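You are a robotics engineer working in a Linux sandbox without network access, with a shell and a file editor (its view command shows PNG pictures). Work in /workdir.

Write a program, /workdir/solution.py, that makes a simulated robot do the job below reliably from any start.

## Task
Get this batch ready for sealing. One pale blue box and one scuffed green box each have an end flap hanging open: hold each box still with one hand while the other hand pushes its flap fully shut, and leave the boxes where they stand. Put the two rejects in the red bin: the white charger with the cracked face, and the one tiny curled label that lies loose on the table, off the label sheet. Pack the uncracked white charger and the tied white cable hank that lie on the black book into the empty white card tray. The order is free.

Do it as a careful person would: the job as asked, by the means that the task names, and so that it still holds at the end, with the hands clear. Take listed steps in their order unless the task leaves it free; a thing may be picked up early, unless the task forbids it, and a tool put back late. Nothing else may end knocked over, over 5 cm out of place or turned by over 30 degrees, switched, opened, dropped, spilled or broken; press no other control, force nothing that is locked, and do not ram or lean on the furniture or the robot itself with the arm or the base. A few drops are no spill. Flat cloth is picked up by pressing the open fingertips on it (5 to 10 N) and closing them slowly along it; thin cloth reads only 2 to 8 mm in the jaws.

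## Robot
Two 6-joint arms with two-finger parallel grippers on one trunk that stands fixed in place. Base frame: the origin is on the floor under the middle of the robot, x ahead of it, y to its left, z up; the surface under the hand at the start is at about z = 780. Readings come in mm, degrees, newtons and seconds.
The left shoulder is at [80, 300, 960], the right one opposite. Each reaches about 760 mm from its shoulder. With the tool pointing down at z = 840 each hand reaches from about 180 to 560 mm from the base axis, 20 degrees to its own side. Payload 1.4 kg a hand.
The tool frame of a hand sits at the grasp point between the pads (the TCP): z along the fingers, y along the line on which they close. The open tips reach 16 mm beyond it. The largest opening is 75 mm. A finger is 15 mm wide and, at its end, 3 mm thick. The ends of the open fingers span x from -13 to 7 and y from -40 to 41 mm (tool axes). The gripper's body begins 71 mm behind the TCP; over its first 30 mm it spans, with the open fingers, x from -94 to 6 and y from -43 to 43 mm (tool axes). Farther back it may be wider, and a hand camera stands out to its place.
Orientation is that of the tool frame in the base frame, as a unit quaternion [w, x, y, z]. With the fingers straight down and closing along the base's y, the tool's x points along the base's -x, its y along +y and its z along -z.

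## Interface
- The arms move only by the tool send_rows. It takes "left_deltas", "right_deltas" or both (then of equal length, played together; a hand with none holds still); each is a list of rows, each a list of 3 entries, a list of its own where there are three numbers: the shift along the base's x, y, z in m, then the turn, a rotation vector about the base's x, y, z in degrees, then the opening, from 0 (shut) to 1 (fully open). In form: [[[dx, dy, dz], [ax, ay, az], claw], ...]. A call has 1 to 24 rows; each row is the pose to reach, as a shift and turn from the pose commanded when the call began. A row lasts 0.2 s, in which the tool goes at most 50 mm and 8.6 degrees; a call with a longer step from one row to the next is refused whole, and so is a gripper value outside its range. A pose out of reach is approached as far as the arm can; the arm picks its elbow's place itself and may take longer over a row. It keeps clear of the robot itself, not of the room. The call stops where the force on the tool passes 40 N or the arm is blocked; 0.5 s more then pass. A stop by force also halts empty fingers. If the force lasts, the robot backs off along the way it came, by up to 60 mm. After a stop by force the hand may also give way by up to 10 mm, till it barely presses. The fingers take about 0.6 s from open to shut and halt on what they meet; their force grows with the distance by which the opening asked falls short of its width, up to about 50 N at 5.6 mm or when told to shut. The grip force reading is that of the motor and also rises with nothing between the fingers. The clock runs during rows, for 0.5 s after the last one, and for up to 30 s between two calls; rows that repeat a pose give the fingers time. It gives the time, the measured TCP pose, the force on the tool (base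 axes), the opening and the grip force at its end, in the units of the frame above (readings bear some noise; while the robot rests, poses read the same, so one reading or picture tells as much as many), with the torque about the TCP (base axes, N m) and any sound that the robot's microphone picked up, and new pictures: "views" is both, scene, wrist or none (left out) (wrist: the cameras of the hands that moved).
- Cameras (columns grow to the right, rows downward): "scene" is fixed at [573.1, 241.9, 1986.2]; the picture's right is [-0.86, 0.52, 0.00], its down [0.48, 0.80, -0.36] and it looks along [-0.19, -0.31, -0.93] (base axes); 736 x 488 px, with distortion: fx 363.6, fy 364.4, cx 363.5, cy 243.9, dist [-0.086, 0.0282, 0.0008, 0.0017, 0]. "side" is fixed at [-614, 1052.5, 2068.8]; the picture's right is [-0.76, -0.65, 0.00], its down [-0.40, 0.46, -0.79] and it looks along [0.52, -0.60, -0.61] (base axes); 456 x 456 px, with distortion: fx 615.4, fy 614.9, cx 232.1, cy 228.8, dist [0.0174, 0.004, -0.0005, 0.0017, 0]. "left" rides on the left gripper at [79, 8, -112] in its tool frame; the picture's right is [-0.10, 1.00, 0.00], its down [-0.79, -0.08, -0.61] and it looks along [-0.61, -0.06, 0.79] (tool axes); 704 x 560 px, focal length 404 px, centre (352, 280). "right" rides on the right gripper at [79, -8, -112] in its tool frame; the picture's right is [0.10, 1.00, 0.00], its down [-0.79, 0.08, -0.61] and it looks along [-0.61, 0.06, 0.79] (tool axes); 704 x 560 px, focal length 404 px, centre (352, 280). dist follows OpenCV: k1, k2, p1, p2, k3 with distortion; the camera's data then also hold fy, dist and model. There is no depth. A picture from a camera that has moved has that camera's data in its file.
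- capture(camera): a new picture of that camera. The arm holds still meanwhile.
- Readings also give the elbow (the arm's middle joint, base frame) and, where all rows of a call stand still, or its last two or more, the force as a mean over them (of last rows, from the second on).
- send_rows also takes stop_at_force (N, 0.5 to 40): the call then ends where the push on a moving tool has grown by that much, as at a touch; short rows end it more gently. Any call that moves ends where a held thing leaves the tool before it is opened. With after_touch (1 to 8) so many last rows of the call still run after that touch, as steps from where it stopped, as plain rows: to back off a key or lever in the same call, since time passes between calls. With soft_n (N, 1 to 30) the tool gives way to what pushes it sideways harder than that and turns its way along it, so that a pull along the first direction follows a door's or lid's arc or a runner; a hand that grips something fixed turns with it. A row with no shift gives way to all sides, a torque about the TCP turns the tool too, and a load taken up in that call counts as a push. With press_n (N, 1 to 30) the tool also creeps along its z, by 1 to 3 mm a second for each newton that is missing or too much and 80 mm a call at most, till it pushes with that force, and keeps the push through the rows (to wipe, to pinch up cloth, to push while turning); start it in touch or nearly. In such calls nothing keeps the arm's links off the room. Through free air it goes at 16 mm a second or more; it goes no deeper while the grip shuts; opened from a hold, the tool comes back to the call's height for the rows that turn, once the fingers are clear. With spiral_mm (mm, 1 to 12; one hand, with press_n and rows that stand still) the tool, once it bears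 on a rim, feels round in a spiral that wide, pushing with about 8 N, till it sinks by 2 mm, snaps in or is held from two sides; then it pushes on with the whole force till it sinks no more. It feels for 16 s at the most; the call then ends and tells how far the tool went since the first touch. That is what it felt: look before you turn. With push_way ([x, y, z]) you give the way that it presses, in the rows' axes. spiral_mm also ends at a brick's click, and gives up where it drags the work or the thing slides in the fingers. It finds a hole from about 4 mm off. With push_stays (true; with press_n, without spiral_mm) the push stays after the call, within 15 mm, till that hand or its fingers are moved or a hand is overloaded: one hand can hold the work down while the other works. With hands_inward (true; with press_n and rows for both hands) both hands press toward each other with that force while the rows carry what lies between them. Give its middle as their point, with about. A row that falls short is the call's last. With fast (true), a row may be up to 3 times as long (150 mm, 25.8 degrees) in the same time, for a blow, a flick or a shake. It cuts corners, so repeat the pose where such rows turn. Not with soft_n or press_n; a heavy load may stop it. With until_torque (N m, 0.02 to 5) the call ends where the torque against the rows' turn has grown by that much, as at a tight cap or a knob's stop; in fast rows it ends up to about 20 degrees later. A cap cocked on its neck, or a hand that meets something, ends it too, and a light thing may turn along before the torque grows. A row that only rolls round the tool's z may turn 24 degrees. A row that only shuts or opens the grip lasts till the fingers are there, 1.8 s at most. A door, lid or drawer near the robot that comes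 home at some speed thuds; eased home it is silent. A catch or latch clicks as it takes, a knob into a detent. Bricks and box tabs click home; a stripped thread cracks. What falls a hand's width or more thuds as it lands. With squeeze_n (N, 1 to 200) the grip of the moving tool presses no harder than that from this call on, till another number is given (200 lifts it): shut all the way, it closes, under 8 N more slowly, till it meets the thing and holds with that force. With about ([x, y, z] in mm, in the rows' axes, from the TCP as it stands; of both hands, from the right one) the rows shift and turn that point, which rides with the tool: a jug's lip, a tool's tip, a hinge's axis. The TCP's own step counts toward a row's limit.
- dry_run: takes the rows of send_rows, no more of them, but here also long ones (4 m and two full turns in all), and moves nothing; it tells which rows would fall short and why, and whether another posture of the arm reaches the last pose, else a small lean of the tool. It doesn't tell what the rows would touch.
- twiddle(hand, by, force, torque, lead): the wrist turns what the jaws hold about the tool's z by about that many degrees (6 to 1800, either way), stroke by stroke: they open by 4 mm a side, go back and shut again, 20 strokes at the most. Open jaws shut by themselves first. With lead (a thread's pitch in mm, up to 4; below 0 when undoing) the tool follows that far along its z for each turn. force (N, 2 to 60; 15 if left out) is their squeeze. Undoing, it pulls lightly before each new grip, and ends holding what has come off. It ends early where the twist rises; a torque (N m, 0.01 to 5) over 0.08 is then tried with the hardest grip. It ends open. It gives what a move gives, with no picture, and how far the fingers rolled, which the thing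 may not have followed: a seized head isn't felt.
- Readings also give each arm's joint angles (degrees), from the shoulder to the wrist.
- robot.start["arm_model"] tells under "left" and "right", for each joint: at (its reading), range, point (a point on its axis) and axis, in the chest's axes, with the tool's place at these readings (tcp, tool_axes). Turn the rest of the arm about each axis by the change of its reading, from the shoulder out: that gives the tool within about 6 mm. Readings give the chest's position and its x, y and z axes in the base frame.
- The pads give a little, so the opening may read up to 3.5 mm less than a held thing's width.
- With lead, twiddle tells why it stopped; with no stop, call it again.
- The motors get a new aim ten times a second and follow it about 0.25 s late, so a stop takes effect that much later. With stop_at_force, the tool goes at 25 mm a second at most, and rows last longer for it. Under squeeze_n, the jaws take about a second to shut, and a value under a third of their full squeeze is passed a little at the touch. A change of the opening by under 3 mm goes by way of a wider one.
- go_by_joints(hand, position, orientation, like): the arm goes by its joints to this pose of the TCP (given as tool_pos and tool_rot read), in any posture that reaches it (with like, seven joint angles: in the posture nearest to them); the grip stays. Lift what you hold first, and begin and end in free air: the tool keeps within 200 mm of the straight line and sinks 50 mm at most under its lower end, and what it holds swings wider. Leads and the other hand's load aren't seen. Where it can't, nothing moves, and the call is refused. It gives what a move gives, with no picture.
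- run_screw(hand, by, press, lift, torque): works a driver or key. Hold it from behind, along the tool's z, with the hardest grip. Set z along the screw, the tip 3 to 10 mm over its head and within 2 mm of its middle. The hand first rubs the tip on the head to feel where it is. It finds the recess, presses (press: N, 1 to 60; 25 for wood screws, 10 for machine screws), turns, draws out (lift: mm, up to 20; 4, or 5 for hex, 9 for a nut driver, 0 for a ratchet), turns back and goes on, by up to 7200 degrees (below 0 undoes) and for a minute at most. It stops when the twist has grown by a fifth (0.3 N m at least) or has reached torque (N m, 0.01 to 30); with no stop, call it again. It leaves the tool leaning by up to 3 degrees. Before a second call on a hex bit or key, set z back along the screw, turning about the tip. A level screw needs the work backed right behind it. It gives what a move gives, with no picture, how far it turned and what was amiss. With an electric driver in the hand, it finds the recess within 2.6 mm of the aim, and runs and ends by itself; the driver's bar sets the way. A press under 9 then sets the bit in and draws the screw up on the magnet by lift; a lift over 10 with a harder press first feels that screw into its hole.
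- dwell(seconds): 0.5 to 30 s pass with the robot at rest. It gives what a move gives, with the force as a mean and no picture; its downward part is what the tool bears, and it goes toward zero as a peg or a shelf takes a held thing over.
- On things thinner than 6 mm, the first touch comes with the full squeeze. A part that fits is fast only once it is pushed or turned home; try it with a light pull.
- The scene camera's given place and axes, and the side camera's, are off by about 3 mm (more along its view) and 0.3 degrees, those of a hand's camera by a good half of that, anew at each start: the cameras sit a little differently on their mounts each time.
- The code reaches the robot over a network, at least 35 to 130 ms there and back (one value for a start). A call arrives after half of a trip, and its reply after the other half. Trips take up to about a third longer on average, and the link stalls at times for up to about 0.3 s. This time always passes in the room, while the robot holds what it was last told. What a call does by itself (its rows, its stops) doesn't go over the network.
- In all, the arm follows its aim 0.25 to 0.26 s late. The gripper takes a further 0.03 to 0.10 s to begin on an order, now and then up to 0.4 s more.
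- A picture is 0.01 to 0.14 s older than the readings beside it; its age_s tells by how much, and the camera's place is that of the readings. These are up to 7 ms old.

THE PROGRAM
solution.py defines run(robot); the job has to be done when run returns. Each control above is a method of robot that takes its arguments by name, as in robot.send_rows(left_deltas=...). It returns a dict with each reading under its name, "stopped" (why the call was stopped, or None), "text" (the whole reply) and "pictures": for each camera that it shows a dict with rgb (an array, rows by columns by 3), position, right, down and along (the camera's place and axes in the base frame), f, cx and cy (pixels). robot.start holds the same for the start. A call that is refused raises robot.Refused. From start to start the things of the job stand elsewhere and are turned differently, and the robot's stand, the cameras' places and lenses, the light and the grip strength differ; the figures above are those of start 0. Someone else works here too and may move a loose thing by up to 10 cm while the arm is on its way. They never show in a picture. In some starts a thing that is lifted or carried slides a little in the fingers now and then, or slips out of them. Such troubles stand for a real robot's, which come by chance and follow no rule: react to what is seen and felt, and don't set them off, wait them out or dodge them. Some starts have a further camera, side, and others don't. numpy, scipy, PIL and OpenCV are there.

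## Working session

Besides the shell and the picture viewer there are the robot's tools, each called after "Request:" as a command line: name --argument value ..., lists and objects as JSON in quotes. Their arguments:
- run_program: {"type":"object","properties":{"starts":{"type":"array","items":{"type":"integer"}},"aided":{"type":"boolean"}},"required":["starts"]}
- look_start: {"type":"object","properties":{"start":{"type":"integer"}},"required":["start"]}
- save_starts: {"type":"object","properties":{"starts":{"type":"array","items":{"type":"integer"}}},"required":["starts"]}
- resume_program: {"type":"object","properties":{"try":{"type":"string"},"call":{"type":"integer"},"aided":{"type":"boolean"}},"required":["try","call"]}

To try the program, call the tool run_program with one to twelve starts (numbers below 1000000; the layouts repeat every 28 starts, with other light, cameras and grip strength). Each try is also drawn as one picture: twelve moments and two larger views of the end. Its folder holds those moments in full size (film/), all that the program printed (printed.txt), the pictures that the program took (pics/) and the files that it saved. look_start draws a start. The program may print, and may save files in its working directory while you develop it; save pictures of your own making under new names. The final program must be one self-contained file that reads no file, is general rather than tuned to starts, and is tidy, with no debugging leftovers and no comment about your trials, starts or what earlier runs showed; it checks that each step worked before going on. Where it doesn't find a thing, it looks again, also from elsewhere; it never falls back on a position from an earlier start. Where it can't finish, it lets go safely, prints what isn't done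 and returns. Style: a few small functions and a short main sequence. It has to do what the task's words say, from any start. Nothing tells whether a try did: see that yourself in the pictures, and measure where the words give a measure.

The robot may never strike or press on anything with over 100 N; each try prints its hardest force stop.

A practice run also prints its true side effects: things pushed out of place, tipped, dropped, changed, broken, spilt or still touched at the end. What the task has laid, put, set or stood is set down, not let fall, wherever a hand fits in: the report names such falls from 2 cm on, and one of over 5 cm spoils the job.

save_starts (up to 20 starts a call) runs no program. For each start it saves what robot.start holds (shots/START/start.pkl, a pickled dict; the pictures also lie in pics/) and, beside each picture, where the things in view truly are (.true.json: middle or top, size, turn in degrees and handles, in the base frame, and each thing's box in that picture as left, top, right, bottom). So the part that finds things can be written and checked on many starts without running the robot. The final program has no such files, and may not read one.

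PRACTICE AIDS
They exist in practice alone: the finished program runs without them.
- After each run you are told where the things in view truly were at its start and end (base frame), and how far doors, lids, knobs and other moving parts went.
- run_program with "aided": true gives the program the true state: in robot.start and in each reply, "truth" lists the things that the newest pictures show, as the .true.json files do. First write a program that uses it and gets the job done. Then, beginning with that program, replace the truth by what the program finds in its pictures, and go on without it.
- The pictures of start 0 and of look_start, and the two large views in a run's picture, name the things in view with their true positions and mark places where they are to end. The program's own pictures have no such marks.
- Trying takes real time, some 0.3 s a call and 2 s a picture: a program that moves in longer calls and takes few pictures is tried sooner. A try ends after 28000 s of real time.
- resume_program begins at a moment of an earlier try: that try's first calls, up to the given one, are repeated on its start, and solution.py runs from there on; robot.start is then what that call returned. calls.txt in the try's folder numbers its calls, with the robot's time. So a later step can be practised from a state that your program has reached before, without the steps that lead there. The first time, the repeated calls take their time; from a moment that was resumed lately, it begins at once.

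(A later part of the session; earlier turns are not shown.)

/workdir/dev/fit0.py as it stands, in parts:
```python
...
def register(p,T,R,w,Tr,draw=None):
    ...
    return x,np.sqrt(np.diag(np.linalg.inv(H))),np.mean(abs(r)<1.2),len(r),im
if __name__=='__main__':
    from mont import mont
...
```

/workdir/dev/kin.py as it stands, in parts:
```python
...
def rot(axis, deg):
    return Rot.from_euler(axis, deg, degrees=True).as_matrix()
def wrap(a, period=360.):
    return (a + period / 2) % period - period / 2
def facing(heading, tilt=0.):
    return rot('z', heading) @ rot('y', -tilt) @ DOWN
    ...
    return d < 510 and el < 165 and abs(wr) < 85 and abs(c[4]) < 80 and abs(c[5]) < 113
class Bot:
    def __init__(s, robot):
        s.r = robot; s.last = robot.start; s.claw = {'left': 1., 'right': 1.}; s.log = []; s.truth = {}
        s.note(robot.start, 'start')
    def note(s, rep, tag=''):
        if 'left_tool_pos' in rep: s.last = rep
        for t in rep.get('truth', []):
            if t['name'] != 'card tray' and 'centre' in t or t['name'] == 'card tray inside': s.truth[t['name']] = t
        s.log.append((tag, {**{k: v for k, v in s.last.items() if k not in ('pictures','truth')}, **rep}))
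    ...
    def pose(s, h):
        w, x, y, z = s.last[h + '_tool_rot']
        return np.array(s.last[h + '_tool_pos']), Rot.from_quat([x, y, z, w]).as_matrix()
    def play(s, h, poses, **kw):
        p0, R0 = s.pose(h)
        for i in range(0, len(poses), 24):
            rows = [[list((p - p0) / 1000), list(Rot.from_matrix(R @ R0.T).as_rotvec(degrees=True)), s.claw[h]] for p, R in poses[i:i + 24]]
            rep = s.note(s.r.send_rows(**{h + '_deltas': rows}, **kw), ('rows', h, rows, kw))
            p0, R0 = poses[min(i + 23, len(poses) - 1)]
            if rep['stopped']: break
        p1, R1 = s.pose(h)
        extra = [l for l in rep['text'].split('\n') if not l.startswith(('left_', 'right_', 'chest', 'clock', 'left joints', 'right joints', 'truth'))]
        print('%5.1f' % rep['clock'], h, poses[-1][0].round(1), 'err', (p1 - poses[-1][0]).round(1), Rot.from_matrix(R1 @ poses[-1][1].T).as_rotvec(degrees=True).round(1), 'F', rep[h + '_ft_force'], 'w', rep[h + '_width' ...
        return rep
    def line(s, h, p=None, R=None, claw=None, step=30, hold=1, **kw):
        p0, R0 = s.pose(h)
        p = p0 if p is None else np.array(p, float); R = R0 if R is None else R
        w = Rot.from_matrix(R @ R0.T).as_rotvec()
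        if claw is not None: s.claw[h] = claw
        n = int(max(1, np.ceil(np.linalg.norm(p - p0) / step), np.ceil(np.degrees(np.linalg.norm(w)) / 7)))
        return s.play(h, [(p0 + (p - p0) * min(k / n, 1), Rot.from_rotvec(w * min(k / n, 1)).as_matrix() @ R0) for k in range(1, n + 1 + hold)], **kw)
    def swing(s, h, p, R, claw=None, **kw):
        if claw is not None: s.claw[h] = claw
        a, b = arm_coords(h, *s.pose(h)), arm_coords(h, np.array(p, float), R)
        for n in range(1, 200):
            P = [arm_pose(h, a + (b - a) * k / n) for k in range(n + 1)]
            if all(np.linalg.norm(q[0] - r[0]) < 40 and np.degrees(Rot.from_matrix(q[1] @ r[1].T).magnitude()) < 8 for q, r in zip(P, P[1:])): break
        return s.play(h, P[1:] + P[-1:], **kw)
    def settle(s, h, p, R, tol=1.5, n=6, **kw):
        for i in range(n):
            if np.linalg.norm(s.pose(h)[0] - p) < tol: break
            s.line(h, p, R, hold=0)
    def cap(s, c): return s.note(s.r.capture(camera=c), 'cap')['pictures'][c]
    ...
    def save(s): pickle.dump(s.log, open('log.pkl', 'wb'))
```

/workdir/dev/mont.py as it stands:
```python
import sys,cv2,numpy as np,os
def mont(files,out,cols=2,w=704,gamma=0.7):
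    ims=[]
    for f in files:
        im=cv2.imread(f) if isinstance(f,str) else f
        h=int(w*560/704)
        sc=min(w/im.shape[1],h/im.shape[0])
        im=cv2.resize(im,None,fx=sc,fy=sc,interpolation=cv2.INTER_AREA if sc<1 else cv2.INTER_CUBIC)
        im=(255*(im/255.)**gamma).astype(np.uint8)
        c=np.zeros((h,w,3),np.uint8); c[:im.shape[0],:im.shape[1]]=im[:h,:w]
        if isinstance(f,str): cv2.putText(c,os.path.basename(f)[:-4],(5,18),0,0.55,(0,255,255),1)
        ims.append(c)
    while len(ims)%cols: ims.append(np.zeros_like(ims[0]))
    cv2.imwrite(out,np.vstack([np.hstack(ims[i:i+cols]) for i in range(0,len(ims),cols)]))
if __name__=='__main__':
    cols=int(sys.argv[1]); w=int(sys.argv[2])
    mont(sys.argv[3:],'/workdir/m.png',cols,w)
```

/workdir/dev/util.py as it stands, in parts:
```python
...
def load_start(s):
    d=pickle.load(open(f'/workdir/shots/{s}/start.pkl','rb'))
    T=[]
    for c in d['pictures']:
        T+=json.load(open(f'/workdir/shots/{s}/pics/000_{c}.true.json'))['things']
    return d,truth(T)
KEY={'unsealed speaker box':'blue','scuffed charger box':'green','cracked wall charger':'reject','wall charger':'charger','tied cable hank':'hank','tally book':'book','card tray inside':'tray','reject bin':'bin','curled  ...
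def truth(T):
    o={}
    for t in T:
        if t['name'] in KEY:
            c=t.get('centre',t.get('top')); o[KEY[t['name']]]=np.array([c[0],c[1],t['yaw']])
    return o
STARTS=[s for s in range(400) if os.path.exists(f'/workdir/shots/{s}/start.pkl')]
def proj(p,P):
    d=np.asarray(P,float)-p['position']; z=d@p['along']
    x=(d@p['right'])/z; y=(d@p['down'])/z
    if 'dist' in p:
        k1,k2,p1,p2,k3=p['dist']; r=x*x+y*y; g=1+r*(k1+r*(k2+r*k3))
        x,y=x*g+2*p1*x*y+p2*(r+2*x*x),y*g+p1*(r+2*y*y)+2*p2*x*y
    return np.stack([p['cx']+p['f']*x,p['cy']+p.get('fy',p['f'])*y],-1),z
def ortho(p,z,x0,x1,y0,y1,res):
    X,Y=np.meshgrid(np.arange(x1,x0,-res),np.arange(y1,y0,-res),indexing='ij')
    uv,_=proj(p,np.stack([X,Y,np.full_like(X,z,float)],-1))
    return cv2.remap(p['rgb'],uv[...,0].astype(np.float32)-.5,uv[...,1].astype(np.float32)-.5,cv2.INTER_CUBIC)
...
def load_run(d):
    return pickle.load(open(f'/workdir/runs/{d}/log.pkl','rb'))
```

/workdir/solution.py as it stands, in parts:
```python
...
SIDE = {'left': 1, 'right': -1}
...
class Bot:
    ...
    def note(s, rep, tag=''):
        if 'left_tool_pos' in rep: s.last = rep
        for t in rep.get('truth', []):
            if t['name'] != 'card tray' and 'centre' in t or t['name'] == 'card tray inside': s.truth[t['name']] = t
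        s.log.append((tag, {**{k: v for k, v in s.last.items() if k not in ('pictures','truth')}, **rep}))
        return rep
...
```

Request:
save_starts --starts '[60,61,62,63,64,65,66,67,68,69,70,71,72,74,75,76,77,78,79,80]'

```text
shots/60: start.pkl, pics/000_scene.true.json, pics/000_right.true.json, pics/000_left.true.json, pics/000_side.true.json
shots/61: start.pkl, pics/000_scene.true.json, pics/000_right.true.json, pics/000_left.true.json, pics/000_side.true.json
shots/62: start.pkl, pics/000_scene.true.json, pics/000_right.true.json, pics/000_left.true.json, pics/000_side.true.json
shots/63: start.pkl, pics/000_scene.true.json, pics/000_right.true.json, pics/000_left.true.json, pics/000_side.true.json
shots/64: start.pkl, pics/000_scene.true.json, pics/000_right.true.json, pics/000_left.true.json, pics/000_side.true.json
shots/65: start.pkl, pics/000_scene.true.json, pics/000_right.true.json, pics/000_left.true.json, pics/000_side.true.json
shots/66: start.pkl, pics/000_scene.true.json, pics/000_right.true.json, pics/000_left.true.json, pics/000_side.true.json
shots/67: start.pkl, pics/000_scene.true.json, pics/000_right.true.json, pics/000_left.true.json, pics/000_side.true.json
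shots/68: start.pkl, pics/000_scene.true.json, pics/000_right.true.json, pics/000_left.true.json, pics/000_side.true.json
shots/69: start.pkl, pics/000_scene.true.json, pics/000_right.true.json, pics/000_left.true.json, pics/000_side.true.json
shots/70: start.pkl, pics/000_scene.true.json, pics/000_right.true.json, pics/000_left.true.json, pics/000_side.true.json
shots/71: start.pkl, pics/000_scene.true.json, pics/000_right.true.json, pics/000_left.true.json, pics/000_side.true.json
shots/72: start.pkl, pics/000_scene.true.json, pics/000_right.true.json, pics/000_left.true.json, pics/000_side.true.json
shots/74: start.pkl, pics/000_scene.true.json, pics/000_right.true.json, pics/000_left.true.json, pics/000_side.true.json
shots/75: start.pkl, pics/000_scene.true.json, pics/000_right.true.json, pics/000_left.true.json, pics/000_side.true.json
shots/76: start.pkl, pics/000_scene.true.json, pics/000_right.true.json, pics/000_left.true.json, pics/000_side.true.json
shots/77: start.pkl, pics/000_scene.true.json, pics/000_right.true.json, pics/000_left.true.json, pics/000_side.true.json
shots/78: start.pkl, pics/000_scene.true.json, pics/000_right.true.json, pics/000_left.true.json, pics/000_side.true.json
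shots/79: start.pkl, pics/000_scene.true.json, pics/000_right.true.json, pics/000_left.true.json, pics/000_side.true.json
shots/80: start.pkl, pics/000_scene.true.json, pics/000_right.true.json, pics/000_left.true.json, pics/000_side.true.json
```

```bash
cd /workdir/dev; cat > col.py <<'E'
from util import *
from kin import rot
import collections
np.set_printoptions(precision=2,suppress=True,linewidth=200)
def lab(rgb):
    L=np.log(rgb.astype(np.float32)+10)
    return np.stack([L.mean(-1),L[...,2]-(L[...,0]+L[...,1])/2,L[...,0]-L[...,1]],-1)
S=collections.defaultdict(list)
for s in STARTS:
    d,T=load_start(s); p=d['pictures']['scene']; F=cv2.GaussianBlur(lab(p['rgb']),(0,0),.7)
    def patch(pose,x0,x1,y0,y1,z):
        X,Y=np.meshgrid(np.linspace(x0,x1,12),np.linspace(y0,y1,12))
        uv=proj(p,np.stack([X,Y,X*0+z],-1)@rot('z',pose[2]).T+[*pose[:2],0])[0].astype(int)
        return np.median(F[uv[...,1].clip(0,487),uv[...,0].clip(0,735)].reshape(-1,3),0)
    ref=patch([0,0,0],300,750,-450,450,780); S['ref'].append(ref)
    o=[*(T['blue'][:2]-[470,-110]),0]
    for n,a in dict(blue=(T['blue'],-35,35,-60,60,841),blueflap=(T['blue'],-35,35,-105,-75,800),green=(T['green'],-50,50,20,70,817),band=(T['green'],-50,50,-25,0,817),gflap=(T['green'],-50,50,-97,-80,802),tray=(T['tray'],-45,45,-50,50,790),bin=(T['bin'],-70,70,-110,110,890),book=(T['book'],-60,60,-90,90,793),charger=(T['charger'],-18,18,-12,30,819),reject=(T['reject'],-18,18,-12,30,806),hank=(T['hank'],-10,10,10,40,805),sheet=(o,670,760,0,80,780),sheetblank=(o,600,620,0,80,780),stain=(o,505,545,-480,-420,780),shadow=(o,735,750,-400,-200,780)).items():
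        S[n].append(patch(*a)-ref)
    for h in ('left','right'):
        S['wref'].append(np.median(lab(d['pictures'][h]['rgb'][5:60,250:500]).reshape(-1,3),0))
    if 'side' not in d['pictures']: print('no side',s)
for n,v in S.items():
    v=np.array(v); print('%-10s'%n,' | '.join(str(np.percentile(v[:,i],[0,10,30,50,90,100])) for i in range(3)))
E
python3 col.py
```

```text
Traceback (most recent call last):
  File "/workdir/dev/col.py", line 17, in <module>
    for n,a in dict(blue=(T['blue'],-35,35,-60,60,841),blueflap=(T['blue'],-35,35,-105,-75,800),green=(T['green'],-50,50,20,70,817),band=(T['green'],-50,50,-25,0,817),gflap=(T['green'],-50,50,-97,-80,802),tray=(T['tray'],-45,45,-50,50,790),bin=(T['bin'],-70,70,-110,110,890),book=(T['book'],-60,60,-90,90,793),charger=(T['charger'],-18,18,-12,30,819),reject=(T['reject'],-18,18,-12,30,806),hank=(T['hank'],-10,10,10,40,805),sheet=(o,670,760,0,80,780),sheetblank=(o,600,620,0,80,780),stain=(o,505,545,-480,-420,780),shadow=(o,735,750,-400,-200,780)).items():
                                                                                                                                                                                                                                                     ~^^^^^^^
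KeyError: 'bin'
```

```bash
cd /workdir/dev; python3 - <<'E'
s=open('util.py').read()
s=s.replace("    return d,truth(T)\n","""    o=truth(T)
    for k in range(s%28,90,28):
        for f in glob.glob(f'/workdir/shots/{k}/pics/*.true.json'): o={**truth(json.load(open(f))['things']),**o}
    o.setdefault('label',np.r_[o['blue'][:2]+[-90,-140],-90])
    return d,o
""")
open('util.py','w').write(s)
E
python3 col.py; python3 - <<'E'
from util import *
for s in STARTS:
    a=load_start(s)[1]; b=load_start(s%28)[1]
    if any(abs(a[k]-b[k]).max()>1 for k in a): print('differs',s)
E
```

```text
ref        [4.38 4.44 4.48 4.53 4.62 4.78] | [-0.27 -0.21 -0.19 -0.15 -0.1   0.06] | [-0.13 -0.07 -0.05 -0.03  0.02  0.07]
blue       [0.68 0.75 0.81 0.83 0.89 0.96] | [0.18 0.28 0.32 0.34 0.36 0.38] | [-0.21 -0.2  -0.19 -0.19 -0.15 -0.12]
blueflap   [0.12 0.29 0.32 0.35 0.4  0.5 ] | [0.02 0.13 0.14 0.15 0.16 0.24] | [-0.06 -0.05 -0.04 -0.04 -0.03  0.01]
green      [0.39 0.46 0.5  0.56 0.64 0.71] | [-0.72 -0.5  -0.39 -0.32 -0.23 -0.2 ] | [-0.26 -0.24 -0.23 -0.22 -0.2  -0.16]
band       [0.56 0.66 0.76 0.82 0.9  1.  ] | [-0.16  0.02  0.08  0.1   0.13  0.17] | [-0.15 -0.04 -0.02 -0.01  0.01  0.07]
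gflap      [-0.05 -0.02  0.01  0.04  0.11  0.43] | [-0.68 -0.52 -0.49 -0.47 -0.39 -0.27] | [-0.33 -0.32 -0.3  -0.29 -0.25 -0.19]
tray       [0.49 0.73 0.78 0.8  0.83 0.87] | [0.07 0.17 0.18 0.19 0.2  0.21] | [-0.06 -0.05 -0.04 -0.04 -0.03  0.  ]
bin        [-0.63 -0.42 -0.31 -0.26 -0.12  0.14] | [-0.46 -0.29 -0.25 -0.22 -0.01  0.16] | [0.02 0.33 0.76 0.83 0.96 1.06]
book       [-0.75 -0.54 -0.44 -0.37 -0.18  0.46] | [0.13 0.22 0.23 0.23 0.25 0.27] | [-0.09 -0.07 -0.06 -0.06 -0.05 -0.02]
charger    [-0.73 -0.03  0.56  0.8   0.92  0.99] | [0.13 0.19 0.22 0.24 0.28 0.33] | [-0.14 -0.1  -0.07 -0.06 -0.04  0.  ]
reject     [-0.36  0.03  0.52  0.73  0.86  0.89] | [0.12 0.2  0.22 0.23 0.27 0.3 ] | [-0.11 -0.09 -0.07 -0.06 -0.04 -0.01]
hank       [-0.79 -0.53 -0.13  0.07  0.42  0.61] | [0.12 0.22 0.23 0.24 0.28 0.33] | [-0.14 -0.09 -0.07 -0.07 -0.05 -0.02]
sheet      [0.6  0.62 0.65 0.67 0.69 0.71] | [0.08 0.17 0.19 0.19 0.21 0.21] | [0.08 0.09 0.09 0.1  0.12 0.16]
sheetblank [0.76 0.82 0.84 0.85 0.87 0.9 ] | [0.13 0.24 0.26 0.27 0.28 0.29] | [-0.1  -0.09 -0.09 -0.08 -0.07 -0.03]
stain      [-0.64 -0.45 -0.18 -0.08  0.26  0.32] | [-0.31 -0.18  0.18  0.3   0.33  0.41] | [-0.16 -0.12 -0.11 -0.1   0.75  0.94]
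shadow     [-0.67  0.25  0.27  0.3   0.71  0.76] | [-0.31 -0.05  0.22  0.31  0.35  0.39] | [-0.29 -0.28 -0.26 -0.26 -0.24 -0.22]
wref       [4.16 4.39 4.48 4.54 4.68 4.84] | [-0.32 -0.24 -0.21 -0.19 -0.12  0.06] | [-0.12 -0.05 -0.03 -0.01  0.03  0.07]
```

```bash
cd /workdir/dev; python3 - <<'E'
k=open('kin.py').read()
k=k.replace("print('%5.1f' % rep['clock']","log('%5.1f' % rep['clock']").replace("class Bot:","def log(*a):\n    print(*a, file=open('log.txt', 'a'))\nclass Bot:")
open('kin.py','w').write(k)
u=open('util.py').read(); f=open('fit0.py').read()
pj=u[u.index('def proj'):u.index('def ortho')]
f=f[f.index('SZ='):f.index("if __name__")]
open('aid.py','w').write(k+pj+f+'''
def truths(b):
    o={}
    for k in ('blue','green','reject','charger','hank','book','tray','bin','label'):
        try: c,y=b.T(k); o[k]=np.r_[c[:2],y]
        except KeyError: pass
    return o
def calib(b,h):
    p=b.cap(h); T,R=b.pose(h)
    o=register(p,T,R,b.last[h+'_width'],truths(b))
    log('calib',h,o[0].round(1),o[1].round(1),o[2],o[3])
    b.E[h]=o[0]
def rd(b,h,p,R):
    x=b.E[h]; return np.array(p,float)-x[3:],Rot.from_rotvec(-x[:3],degrees=True).as_matrix()@R
def tr(b,h):
    return (b.pose(h)[0]+b.E[h][3:]).round(1)
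''')
E
cat > e2.py <<'E'
def run(robot):
    b=Bot(robot); b.E={'left':np.zeros(6),'right':np.zeros(6)}; h='right'
    L,_=b.T('label'); R=facing(90,0); P=L+[-5,0,0]+R@[-3,0,0]
    b.line(h,b.pose(h)[0]+[0,0,50])
    b.swing(h,P+[0,0,90],R,claw=0.2); calib(b,h)
    b.line(h,*rd(b,h,P+[0,0,45],R)); calib(b,h)
    b.line(h,*rd(b,h,P+[0,0,30],R)); b.settle(h,*rd(b,h,P+[0,0,30],R)); calib(b,h)
    b.line(h,*rd(b,h,P+[0,0,22],R),step=3); b.cap(h); log('true',tr(b,h))
    b.line(h,*rd(b,h,P+[0,0,18.5],R),step=3); b.cap(h); log('true',tr(b,h))
    b.line(h,claw=0,hold=4); b.cap(h); log(b.truth.get('curled stray label'),b.truth.get('curled stray label end'))
    b.line(h,b.pose(h)[0]+[0,0,40],step=10); b.cap(h); log(b.truth.get('curled stray label'),b.truth.get('curled stray label end'))
    b.line(h,b.pose(h)[0]+[0,0,120]); b.cap(h)
    c,y=b.T('bin'); R=facing(wrap(y+90,180),0)
    b.swing(h,[c[0],c[1],950],R); b.cap(h)
    b.line(h,*rd(b,h,[c[0],c[1],850],R)); b.cap(h)
    b.line(h,*rd(b,h,[c[0],c[1],812],R),step=10,stop_at_force=8); b.cap(h); log(b.truth.get('curled stray label'))
    b.line(h,claw=.4,hold=4); b.cap(h); log(b.truth.get('curled stray label'))
    b.line(h,b.pose(h)[0]+[0,0,30]); b.cap(h); log(b.truth.get('curled stray label'))
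    b.line(h,b.pose(h)[0]+[0,0,110]); b.cap(h); log(b.truth.get('curled stray label'))
    b.save()
E
cat aid.py e2.py > ../solution.py
```

```text
(no output)
```

Request:
run_program --starts '[0]' --aided true

```text
start 0: the program crashed; ended at 10 s after 9 calls; force stops 0; side effects: none; picture: runs/007_start0/film.png
truly, at the start (base frame, mm): unsealed speaker box middle [470.0, -110.0, 811.0], turned -90.0 degrees; flap of the unsealed speaker box middle [379.0, -110.0, 801.0], turned to 51.4 degrees (shut 0.0, open 70.0); scuffed charger box middle [320.0, 60.0, 799.0], turned 0.0 degrees; flap of the scuffed charger box middle [320.0, -28.0, 802.0], turned to 47.6 degrees (shut 0.0, open 70.0); cracked wall charger middle [515.0, -309.0, 793.0], turned 35.0 degrees; curled stray label middle [380.0, -250.0, 780.0], turned -90.0 degrees; wall charger middle [469.0, 406.0, 806.0], turned 160.0 degrees; card tray inside top [490.0, 137.0, 782.0], turned -175.0 degrees; tied cable hank middle [422.0, 338.0, 801.0], turned -87.0 degrees; curled stray label end middle [374.0, -250.0, 784.0], turned to -64.0 degrees (shut 0.0, open 90.0); tally book middle [450.0, 370.0, 786.0], turned 0.0 degrees; rear flap of the scuffed charger box middle [320.0, 134.0, 796.0], turned to 0.0 degrees (shut 0.0, open 70.0); flap of the sealed speaker box marked f middle [608.0, -331.0, 874.0], turned to -0.0 degrees (shut 0.0, open 70.0); reject bin middle [381.0, -509.0, 842.0], turned 39.0 degrees; card tray middle [490.0, 137.0, 793.0], turned -175.0 degrees; pocket speaker middle [476.0, -110.0, 805.0], turned -90.0 degrees
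truly, at the end (base frame, mm): unsealed speaker box middle [470.0, -110.0, 811.0], turned -90.0 degrees; flap of the unsealed speaker box middle [379.0, -110.0, 801.0], turned to 51.4 degrees (shut 0.0, open 70.0); scuffed charger box middle [320.0, 60.0, 799.0], turned 0.0 degrees; flap of the scuffed charger box middle [320.0, -28.0, 802.0], turned to 47.6 degrees (shut 0.0, open 70.0); cracked wall charger middle [515.0, -309.0, 793.0], turned 35.0 degrees; reject bin top [381.0, -509.0, 784.0], turned 39.0 degrees; curled stray label middle [380.0, -250.0, 780.0], turned -90.0 degrees; wall charger middle [469.0, 406.0, 806.0], turned 160.0 degrees; card tray inside top [490.0, 137.0, 782.0], turned -175.0 degrees; tied cable hank middle [422.0, 338.0, 801.0], turned -87.0 degrees; curled stray label end middle [374.0, -250.0, 784.0], turned to -64.0 degrees (shut 0.0, open 90.0); tally book middle [450.0, 370.0, 786.0], turned 0.0 degrees; pocket speaker middle [476.0, -110.0, 805.0], turned -90.0 degrees; rear flap of the scuffed charger box middle [320.0, 134.0, 796.0], turned to 0.0 degrees (shut 0.0, open 70.0); card tray middle [490.0, 137.0, 793.0], turned -175.0 degrees; flap of the sealed charger box marked b middle [598.0, -219.0, 799.0], turned to 0.0 degrees (shut 0.0, open 70.0)
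truly, parts that move: flap of the unsealed speaker box turns from 0 (shut) to 70 (open) degrees: 51.4 at the start, 51.4 to 51.4 on the way, 51.4 at the end; flap of the scuffed charger box turns from 0 (shut) to 70 (open) degrees: 47.6 at the start, 47.6 to 47.6 on the way, 47.6 at the end; curled stray label end turns from 0 (shut) to 90 (open) degrees: -64 at the start, -64 to -64 on the way, -64 at the end; rear flap of the scuffed charger box turns from 0 (shut) to 70 (open) degrees: 0 at the start, 0 to 0 on the way, 0 at the end; flap of the sealed speaker box marked f turns from 0 (shut) to 70 (open) degrees: -0 at the start, -0 to -0 on the way, -0 at the end; flap of the sealed charger box marked c turns from 0 (shut) to 70 (open) degrees: 0 at the start, 0 to 0 on the way, 0 at the end; flap of the sealed charger box marked b turns from 0 (shut) to 70 (open) degrees: 0 at the start, 0 to 0 on the way, 0 at the end
Traceback (most recent call last):
  File "solution.py", line 223, in run
    b.line(h,*rd(b,h,P+[0,0,30],R)); b.settle(h,*rd(b,h,P+[0,0,30],R)); calib(b,h)
                                                                        ~~~~~^^^^^
  File "solution.py", line 211, in calib
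    log('calib',h,o[0].round(1),o[1].round(1),o[2],o[3])
                  ~^^^
TypeError: 'NoneType' object is not subscriptable
```

```bash
cd /workdir/dev; cat ../runs/007_start0/log.txt; sed -i "s/^    log('calib',h/    if o is None or o[1][3:].max()>2.5: return\n    log('calib',h/" aid.py
sed -i "s/b.swing(h,P+\[0,0,90\],R,claw=0.2); calib(b,h)/b.swing(h,P+[0,0,130],facing(60,0),claw=0.2); calib(b,h); b.swing(h,P+[0,0,90],R); calib(b,h)/" e2.py; cat aid.py e2.py > ../solution.py
```

```text
  1.2 right [ 398.6 -302.2  934.7] err [-3.2  0.1 -5.5] [ 0.   0.9 -0. ] F [0.5, -0.3, -1.7] w 75.0 0.0 
  4.5 right [ 375. -247.  870.] err [ 2.8 -1.3  3.6] [ 0.6  0.5 -0.5] F [1.3, 0.3, -1.5] w 14.6 0.0 
calib right [-1.5  2.4  1.  -1.2 -1.1 -0.3] [0.5 0.8 0.8 2.7 3.3 2.5] 1.0 16
  6.5 right [ 376.2 -245.9  825.3] err [3.4 1.  7.1] [ 0.2 -1.2  0.6] F [0.4, -0.3, 1.9] w 14.6 0.0 
calib right [-3.7  2.9  2.3  5.7  1.2  0.3] [0.7 1.6 1.8 3.8 5.3 4. ] 0.8888888888888888 9
  8.0 right [ 369.3 -248.2  809.7] err [-2.   1.2 -1.5] [-0.3  0.1  0.4] F [0.2, 1.3, 1.2] w 14.6 0.0 
  8.9 right [ 369.3 -248.2  809.7] err [-3.2 -1.2 -2.2] [-0.   0.7 -0. ] F [-4.0, -0.3, -0.3] w 14.6 0.0 
  9.7 right [ 369.3 -248.2  809.7] err [ 0.2 -0.1 -0.7] [ 0.   0.2 -0.1] F [-0.1, 0.1, 1.5] w 14.6 0.0 
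```

Request:
run_program --starts '[0]' --aided true

```text
start 0: the program ran to its end; ended at 32 s after 31 calls; force stops 0; side effects: none; picture: runs/008_start0/film.png
truly, at the start (base frame, mm): unsealed speaker box middle [470.0, -110.0, 811.0], turned -90.0 degrees; flap of the unsealed speaker box middle [379.0, -110.0, 801.0], turned to 51.4 degrees (shut 0.0, open 70.0); scuffed charger box middle [320.0, 60.0, 799.0], turned 0.0 degrees; flap of the scuffed charger box middle [320.0, -28.0, 802.0], turned to 47.6 degrees (shut 0.0, open 70.0); cracked wall charger middle [515.0, -309.0, 793.0], turned 35.0 degrees; curled stray label middle [380.0, -250.0, 780.0], turned -90.0 degrees; wall charger middle [469.0, 406.0, 806.0], turned 160.0 degrees; card tray inside top [490.0, 137.0, 782.0], turned -175.0 degrees; tied cable hank middle [422.0, 338.0, 801.0], turned -87.0 degrees; curled stray label end middle [374.0, -250.0, 784.0], turned to -64.0 degrees (shut 0.0, open 90.0); tally book middle [450.0, 370.0, 786.0], turned 0.0 degrees; rear flap of the scuffed charger box middle [320.0, 134.0, 796.0], turned to 0.0 degrees (shut 0.0, open 70.0); flap of the sealed speaker box marked f middle [608.0, -331.0, 874.0], turned to -0.0 degrees (shut 0.0, open 70.0); reject bin middle [381.0, -509.0, 842.0], turned 39.0 degrees; card tray middle [490.0, 137.0, 793.0], turned -175.0 degrees; pocket speaker middle [476.0, -110.0, 805.0], turned -90.0 degrees
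truly, at the end (base frame, mm): unsealed speaker box middle [470.0, -110.0, 811.0], turned -90.0 degrees; flap of the unsealed speaker box middle [379.0, -110.0, 801.0], turned to 51.4 degrees (shut 0.0, open 70.0); scuffed charger box middle [320.0, 60.0, 799.0], turned 0.0 degrees; flap of the scuffed charger box middle [320.0, -28.0, 802.0], turned to 47.6 degrees (shut 0.0, open 70.0); cracked wall charger middle [515.0, -309.0, 793.0], turned 35.0 degrees; reject bin top [381.0, -509.0, 784.0], turned 39.0 degrees; curled stray label middle [384.0, -498.0, 784.0], turned 128.0 degrees; wall charger middle [469.0, 406.0, 806.0], turned 160.0 degrees; card tray inside top [490.0, 137.0, 782.0], turned -175.0 degrees; tied cable hank middle [422.0, 338.0, 801.0], turned -87.0 degrees; reject bin middle [381.0, -509.0, 842.0], turned 39.0 degrees; tally book middle [450.0, 370.0, 786.0], turned 0.0 degrees; rear flap of the scuffed charger box middle [320.0, 134.0, 796.0], turned to 0.0 degrees (shut 0.0, open 70.0); card tray middle [490.0, 137.0, 793.0], turned -175.0 degrees; flap of the loosely sealed speaker box middle [607.0, -422.0, 874.0], turned to -0.0 degrees (shut 0.0, open 70.0); seal label middle [607.0, -418.0, 837.0], turned 96.0 degrees
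truly, parts that move: flap of the unsealed speaker box turns from 0 (shut) to 70 (open) degrees: 51.4 at the start, 51.4 to 51.4 on the way, 51.4 at the end; flap of the scuffed charger box turns from 0 (shut) to 70 (open) degrees: 47.6 at the start, 47.6 to 47.6 on the way, 47.6 at the end; curled stray label end turns from 0 (shut) to 90 (open) degrees: -64 at the start, -92.5 to -64 on the way, -91.9 at the end; rear flap of the scuffed charger box turns from 0 (shut) to 70 (open) degrees: 0 at the start, 0 to 0 on the way, 0 at the end; flap of the sealed speaker box marked f turns from 0 (shut) to 70 (open) degrees: -0 at the start, -0 to -0 on the way, -0 at the end; flap of the sealed charger box marked c turns from 0 (shut) to 70 (open) degrees: 0 at the start, 0 to 0 on the way, 0 at the end; flap of the sealed charger box marked b turns from 0 (shut) to 70 (open) degrees: 0 at the start, 0 to 0 on the way, 0 at the end; flap of the sealed speaker box marked d turns from 0 (shut) to 70 (open) degrees: 0 at the start, 0 to 0 on the way, 0 at the end
```

```bash
cd /workdir/runs/008_start0; cut -c1-210 log.txt | tail -n +8; python3 - <<'E'
import sys; sys.path.insert(0,'/workdir/dev')
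from util import *
from mont import mont
L=load_run('008_start0')
ims=[r['pictures']['right']['rgb'][...,::-1] for t,r in L if t=='cap']
print(len(ims))
mont([im[110:270,252:452] for im in ims[2:8]+ims[10:]],'/workdir/m.png',4,360)
E
```

```text
 12.7 right [ 375.  -247.   798.5] err [ 0.4 -0.3  1.1] [-0.2  0.  -0.2] F [-1.3, -1.0, 2.3] w 14.6 0.0 
true [ 375.4 -247.3  799.6]
 14.6 right [ 375.4 -247.3  799.6] err [-0.4 -0.1  0.5] [-0.1  0.1 -0. ] F [-0.6, 0.8, 6.2] w 0.0 47.0 
{'name': 'curled stray label', 'centre': [380.0, -250.0, 781.0], 'size': [12.0, 9.0, 0.0], 'yaw': -88.0, 'tilt': 9, 'foot_top_z': [780.0, 782.0]} {'name': 'curled stray label end', 'centre': [376.0, -250.0, 785
 16.3 right [ 375.  -247.4  840.1] err [-3.9 -1.4 -9.8] [-0.5  1.5 -0. ] F [0.8, -0.2, -0.7] w 0.0 46.6 
{'name': 'curled stray label', 'centre': [376.0, -252.0, 810.0], 'size': [12.0, 9.0, 0.0], 'yaw': -88.0, 'tilt': 3, 'foot_top_z': [810.0, 811.0]} {'name': 'curled stray label end', 'centre': [376.0, -250.0, 785
 18.1 right [ 371.1 -248.8  950.3] err [ 0.5 -0.3  0.5] [0. 0. 0.] F [-0.6, -0.2, -1.0] w 0.0 46.6 
 22.6 right [ 381. -509.  950.] err [2.3 1.8 7.9] [-1.2  0.1  0.6] F [-5.9, 4.4, -1.6] w 0.0 46.4 
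 24.3 right [ 381. -509.  850.] err [ 1.2 -2.4  3.4] [-0.7  0.1 -0.2] F [-0.2, 0.8, 1.0] w 0.0 46.0 
 26.9 right [ 381. -509.  812.] err [ 0.1 -1.2 -0.4] [ 0.   0.1 -0.3] F [0.0, 0.4, 1.2] w 0.0 46.8 
{'name': 'curled stray label', 'centre': [379.0, -503.0, 793.0], 'size': [12.0, 9.0, 0.0], 'yaw': 130.0, 'tilt': 17, 'foot_top_z': [791.0, 795.0]}
 28.8 right [ 381.1 -510.2  811.6] err [-0.2  1.  -1.5] [ 0.5 -0.2 -0. ] F [0.5, 0.7, 0.4] w 30.0 0.2 
{'name': 'curled stray label', 'centre': [384.0, -498.0, 784.0], 'size': [12.0, 9.0, 0.0], 'yaw': 128.0, 'tilt': 0, 'foot_top_z': [784.0, 784.0]}
 30.0 right [ 380.9 -509.2  840.1] err [ -5.1   4.3 -13.5] [1.2 1.6 0.2] F [-2.7, 2.0, -2.5] w 30.0 0.1 
{'name': 'curled stray label', 'centre': [384.0, -498.0, 784.0], 'size': [12.0, 9.0, 0.0], 'yaw': 128.0, 'tilt': 0, 'foot_top_z': [784.0, 784.0]}
 31.7 right [ 375.8 -504.9  936.6] err [ 3.  -2.7  1. ] [-0.2 -0.2 -0.2] F [-0.2, 0.8, -1.9] w 30.0 0.0 
{'name': 'curled stray label', 'centre': [384.0, -498.0, 784.0], 'size': [12.0, 9.0, 0.0], 'yaw': 128.0, 'tilt': 0, 'foot_top_z': [784.0, 784.0]}
15
```

View /workdir/m.png

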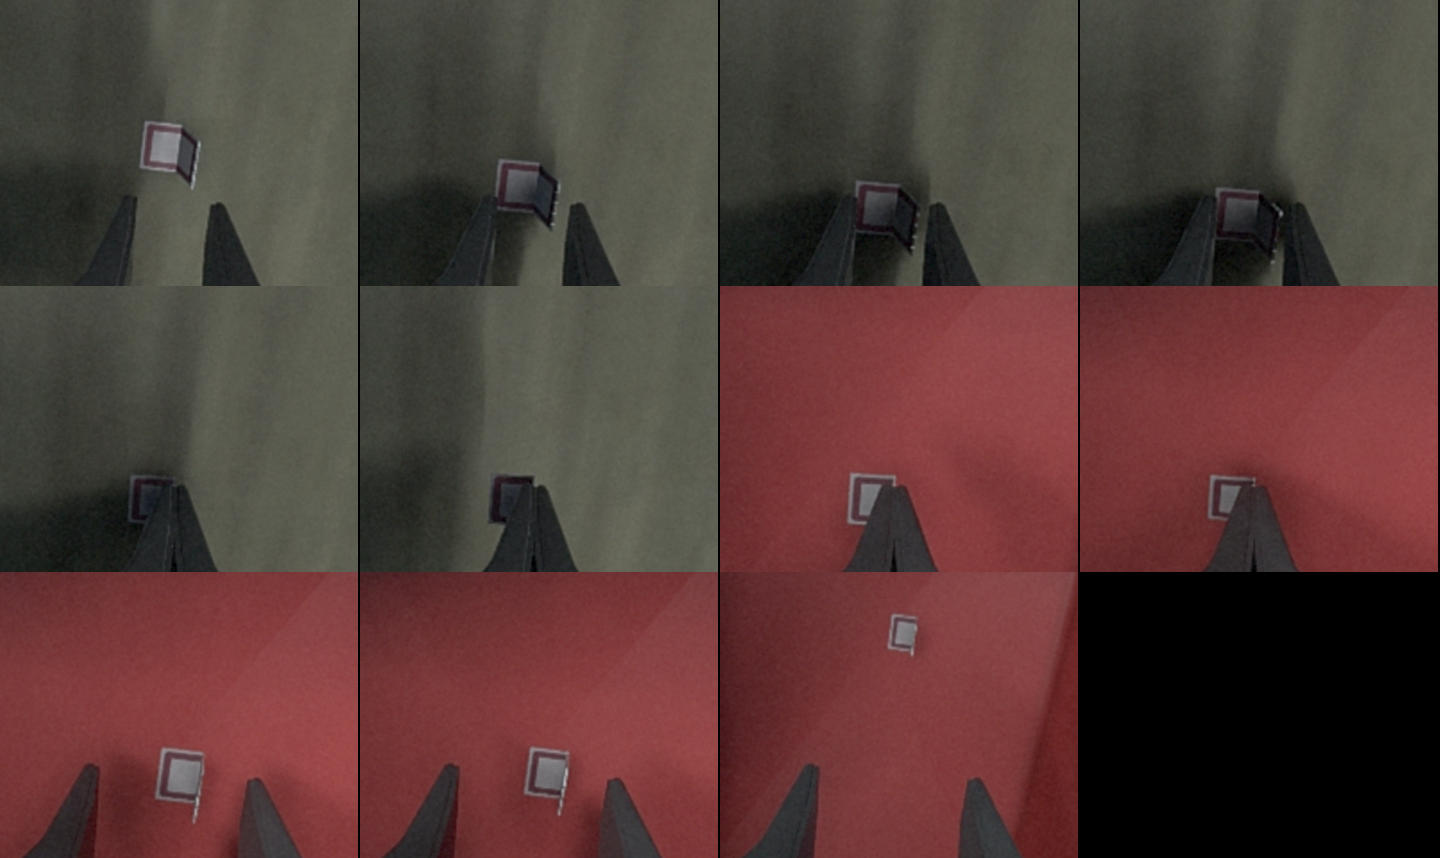

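```bash
cd /workdir/dev; cat > e3.py <<'E'
TIP=np.array([3,0,16.])
def run(robot):
    b=Bot(robot); b.E={'left':np.zeros(6),'right':np.zeros(6)}
    def st(box,flap): log('    ',b.truth[box]['centre'],b.truth[box]['yaw'],b.truth[box]['tilt'],b.truth[flap]['now'],'tips',[(tr(b,h)+b.pose(h)[1]@TIP).round(1) for h in SIDE],b.last['left_ft_force'])
    def tip(h,p,R): return rd(b,h,np.array(p)-R@TIP,R)
    for h in SIDE: b.line(h,b.pose(h)[0]+[0,0,50],claw=0)
    c,_=b.T('blue'); N=('unsealed speaker box','flap of the unsealed speaker box')
    RL=facing(-45,30); H=np.array([c[0]+40,c[1]+5,841])
    b.swing('left',*tip('left',H+[-30,30,70],RL)); calib(b,'left')
    RR=facing(10,45); hinge=np.array([c[0]-66.5,c[1]-5,780])
    b.swing('right',*tip('right',hinge+[-75,0,100],RR)); calib(b,'right')
    b.line('right',*tip('right',hinge+[-70,0,30],RR)); calib(b,'right')
    b.line('left',*tip('left',H+[0,0,20],RL)); b.cap('scene'); st(*N)
    b.line('left',*tip('left',H+[0,0,-15],RL),step=4,stop_at_force=6); st(*N)
    b.note(robot.dwell(seconds=1)); st(*N)
    for x,z in ((-50,32),(-35,38),(-20,45),(-12,48),(-8,48),(-5,48),(-3,48),(-1,48),(1,48),(2,48)):
        b.line('right',*tip('right',hinge+[x,0,z],RR),step=4); st(*N)
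    b.cap('right');b.cap('left')
    b.line('right',*tip('right',hinge+[-50,0,50],RR),step=10); st(*N); b.cap('right')
    b.line('left',*tip('left',H+[-20,20,70],RL)); st(*N)
    b.line('right',*tip('right',hinge+[-60,-40,100],RR)); b.cap('right')
    c,_=b.T('green'); N=('scuffed charger box','flap of the scuffed charger box')
    RL=facing(-45,10); H=np.array([c[0],c[1]+40,817])
    b.swing('left',*tip('left',H+[-20,20,70],RL)); calib(b,'left')
    RR=facing(80,42); hinge=np.array([c[0],c[1]-75.5,780])
    b.swing('right',*tip('right',hinge+[0,-60,80],RR)); calib(b,'right')
    b.line('right',*tip('right',hinge+[0,-50,25],RR)); calib(b,'right')
    b.line('left',*tip('left',H+[0,0,20],RL)); b.cap('scene'); st(*N)
    b.line('left',*tip('left',H+[0,0,-15],RL),step=4,stop_at_force=6); st(*N)
    for x,z in ((-35,15),(-20,12),(-12,10),(-8,9),(-5,9),(-3,9),(-1,9),(1,9),(2,9)):
        b.line('right',*tip('right',hinge+[0,x,z],RR),step=4); st(*N)
    b.cap('right')
    b.line('right',*tip('right',hinge+[0,-50,30],RR),step=10); st(*N); b.cap('right')
    b.line('left',*tip('left',H+[-20,20,70],RL)); st(*N); b.cap('scene')
    b.save()
E
cat aid.py e3.py > ../solution.py
```

```text
(no output)
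```

Request:
run_program --starts '[0]' --aided true

```text
start 0: the program ran to its end; ended at 67 s after 52 calls; force stops 3, the hardest at 43 N; side effects: none; picture: runs/009_start0/film.png
truly, at the start (base frame, mm): unsealed speaker box middle [470.0, -110.0, 811.0], turned -90.0 degrees; flap of the unsealed speaker box middle [379.0, -110.0, 801.0], turned to 51.4 degrees (shut 0.0, open 70.0); scuffed charger box middle [320.0, 60.0, 799.0], turned 0.0 degrees; flap of the scuffed charger box middle [320.0, -28.0, 802.0], turned to 47.6 degrees (shut 0.0, open 70.0); cracked wall charger middle [515.0, -309.0, 793.0], turned 35.0 degrees; curled stray label middle [380.0, -250.0, 780.0], turned -90.0 degrees; wall charger middle [469.0, 406.0, 806.0], turned 160.0 degrees; card tray inside top [490.0, 137.0, 782.0], turned -175.0 degrees; tied cable hank middle [422.0, 338.0, 801.0], turned -87.0 degrees; curled stray label end middle [374.0, -250.0, 784.0], turned to -64.0 degrees (shut 0.0, open 90.0); tally book middle [450.0, 370.0, 786.0], turned 0.0 degrees; rear flap of the scuffed charger box middle [320.0, 134.0, 796.0], turned to 0.0 degrees (shut 0.0, open 70.0); flap of the sealed speaker box marked f middle [608.0, -331.0, 874.0], turned to -0.0 degrees (shut 0.0, open 70.0); reject bin middle [381.0, -509.0, 842.0], turned 39.0 degrees; card tray middle [490.0, 137.0, 793.0], turned -175.0 degrees; pocket speaker middle [476.0, -110.0, 805.0], turned -90.0 degrees
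truly, at the end (base frame, mm): unsealed speaker box middle [484.0, -108.0, 811.0], turned -90.0 degrees; flap of the unsealed speaker box middle [413.0, -108.0, 812.0], turned to 10.8 degrees (shut 0.0, open 70.0); scuffed charger box middle [317.0, 65.0, 799.0], turned -2.0 degrees; flap of the scuffed charger box middle [315.0, -23.0, 802.0], turned to 47.6 degrees (shut 0.0, open 70.0); cracked wall charger middle [515.0, -309.0, 793.0], turned 35.0 degrees; reject bin top [381.0, -509.0, 784.0], turned 39.0 degrees; curled stray label middle [380.0, -250.0, 780.0], turned -90.0 degrees; wall charger middle [469.0, 406.0, 806.0], turned 160.0 degrees; card tray inside top [490.0, 137.0, 782.0], turned -175.0 degrees; tied cable hank middle [422.0, 338.0, 801.0], turned -87.0 degrees; rear flap of the scuffed charger box middle [319.0, 139.0, 796.0], turned to 0.0 degrees (shut 0.0, open 70.0); card tray middle [317.0, 65.0, 796.0], turned -2.0 degrees; pocket speaker middle [490.0, -108.0, 805.0], turned -90.0 degrees; card tray middle [490.0, 137.0, 793.0], turned -175.0 degrees; label sheet middle [606.0, 25.0, 780.0], turned -83.0 degrees; tally book middle [450.0, 370.0, 786.0], turned 0.0 degrees
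truly, parts that move: flap of the unsealed speaker box turns from 0 (shut) to 70 (open) degrees: 51.4 at the start, 10.8 to 51.7 on the way, 10.8 at the end; flap of the scuffed charger box turns from 0 (shut) to 70 (open) degrees: 47.6 at the start, 47.4 to 48 on the way, 47.6 at the end; curled stray label end turns from 0 (shut) to 90 (open) degrees: -64 at the start, -64 to -64 on the way, -64 at the end; rear flap of the scuffed charger box turns from 0 (shut) to 70 (open) degrees: 0 at the start, 0 to 0 on the way, 0 at the end; flap of the sealed speaker box marked f turns from 0 (shut) to 70 (open) degrees: -0 at the start, -0 to -0 on the way, -0 at the end; flap of the sealed speaker box marked d turns from 0 (shut) to 70 (open) degrees: 0 at the start, 0 to 0 on the way, 0 at the end; flap of the sealed charger box marked c turns from 0 (shut) to 70 (open) degrees: 0 at the start, 0 to 0 on the way, 0 at the end; seal end of the sealed charger box marked b turns from 0 (shut) to 90 (open) degrees: 90.3 at the start, 90.3 to 90.3 on the way, 90.3 at the end
```

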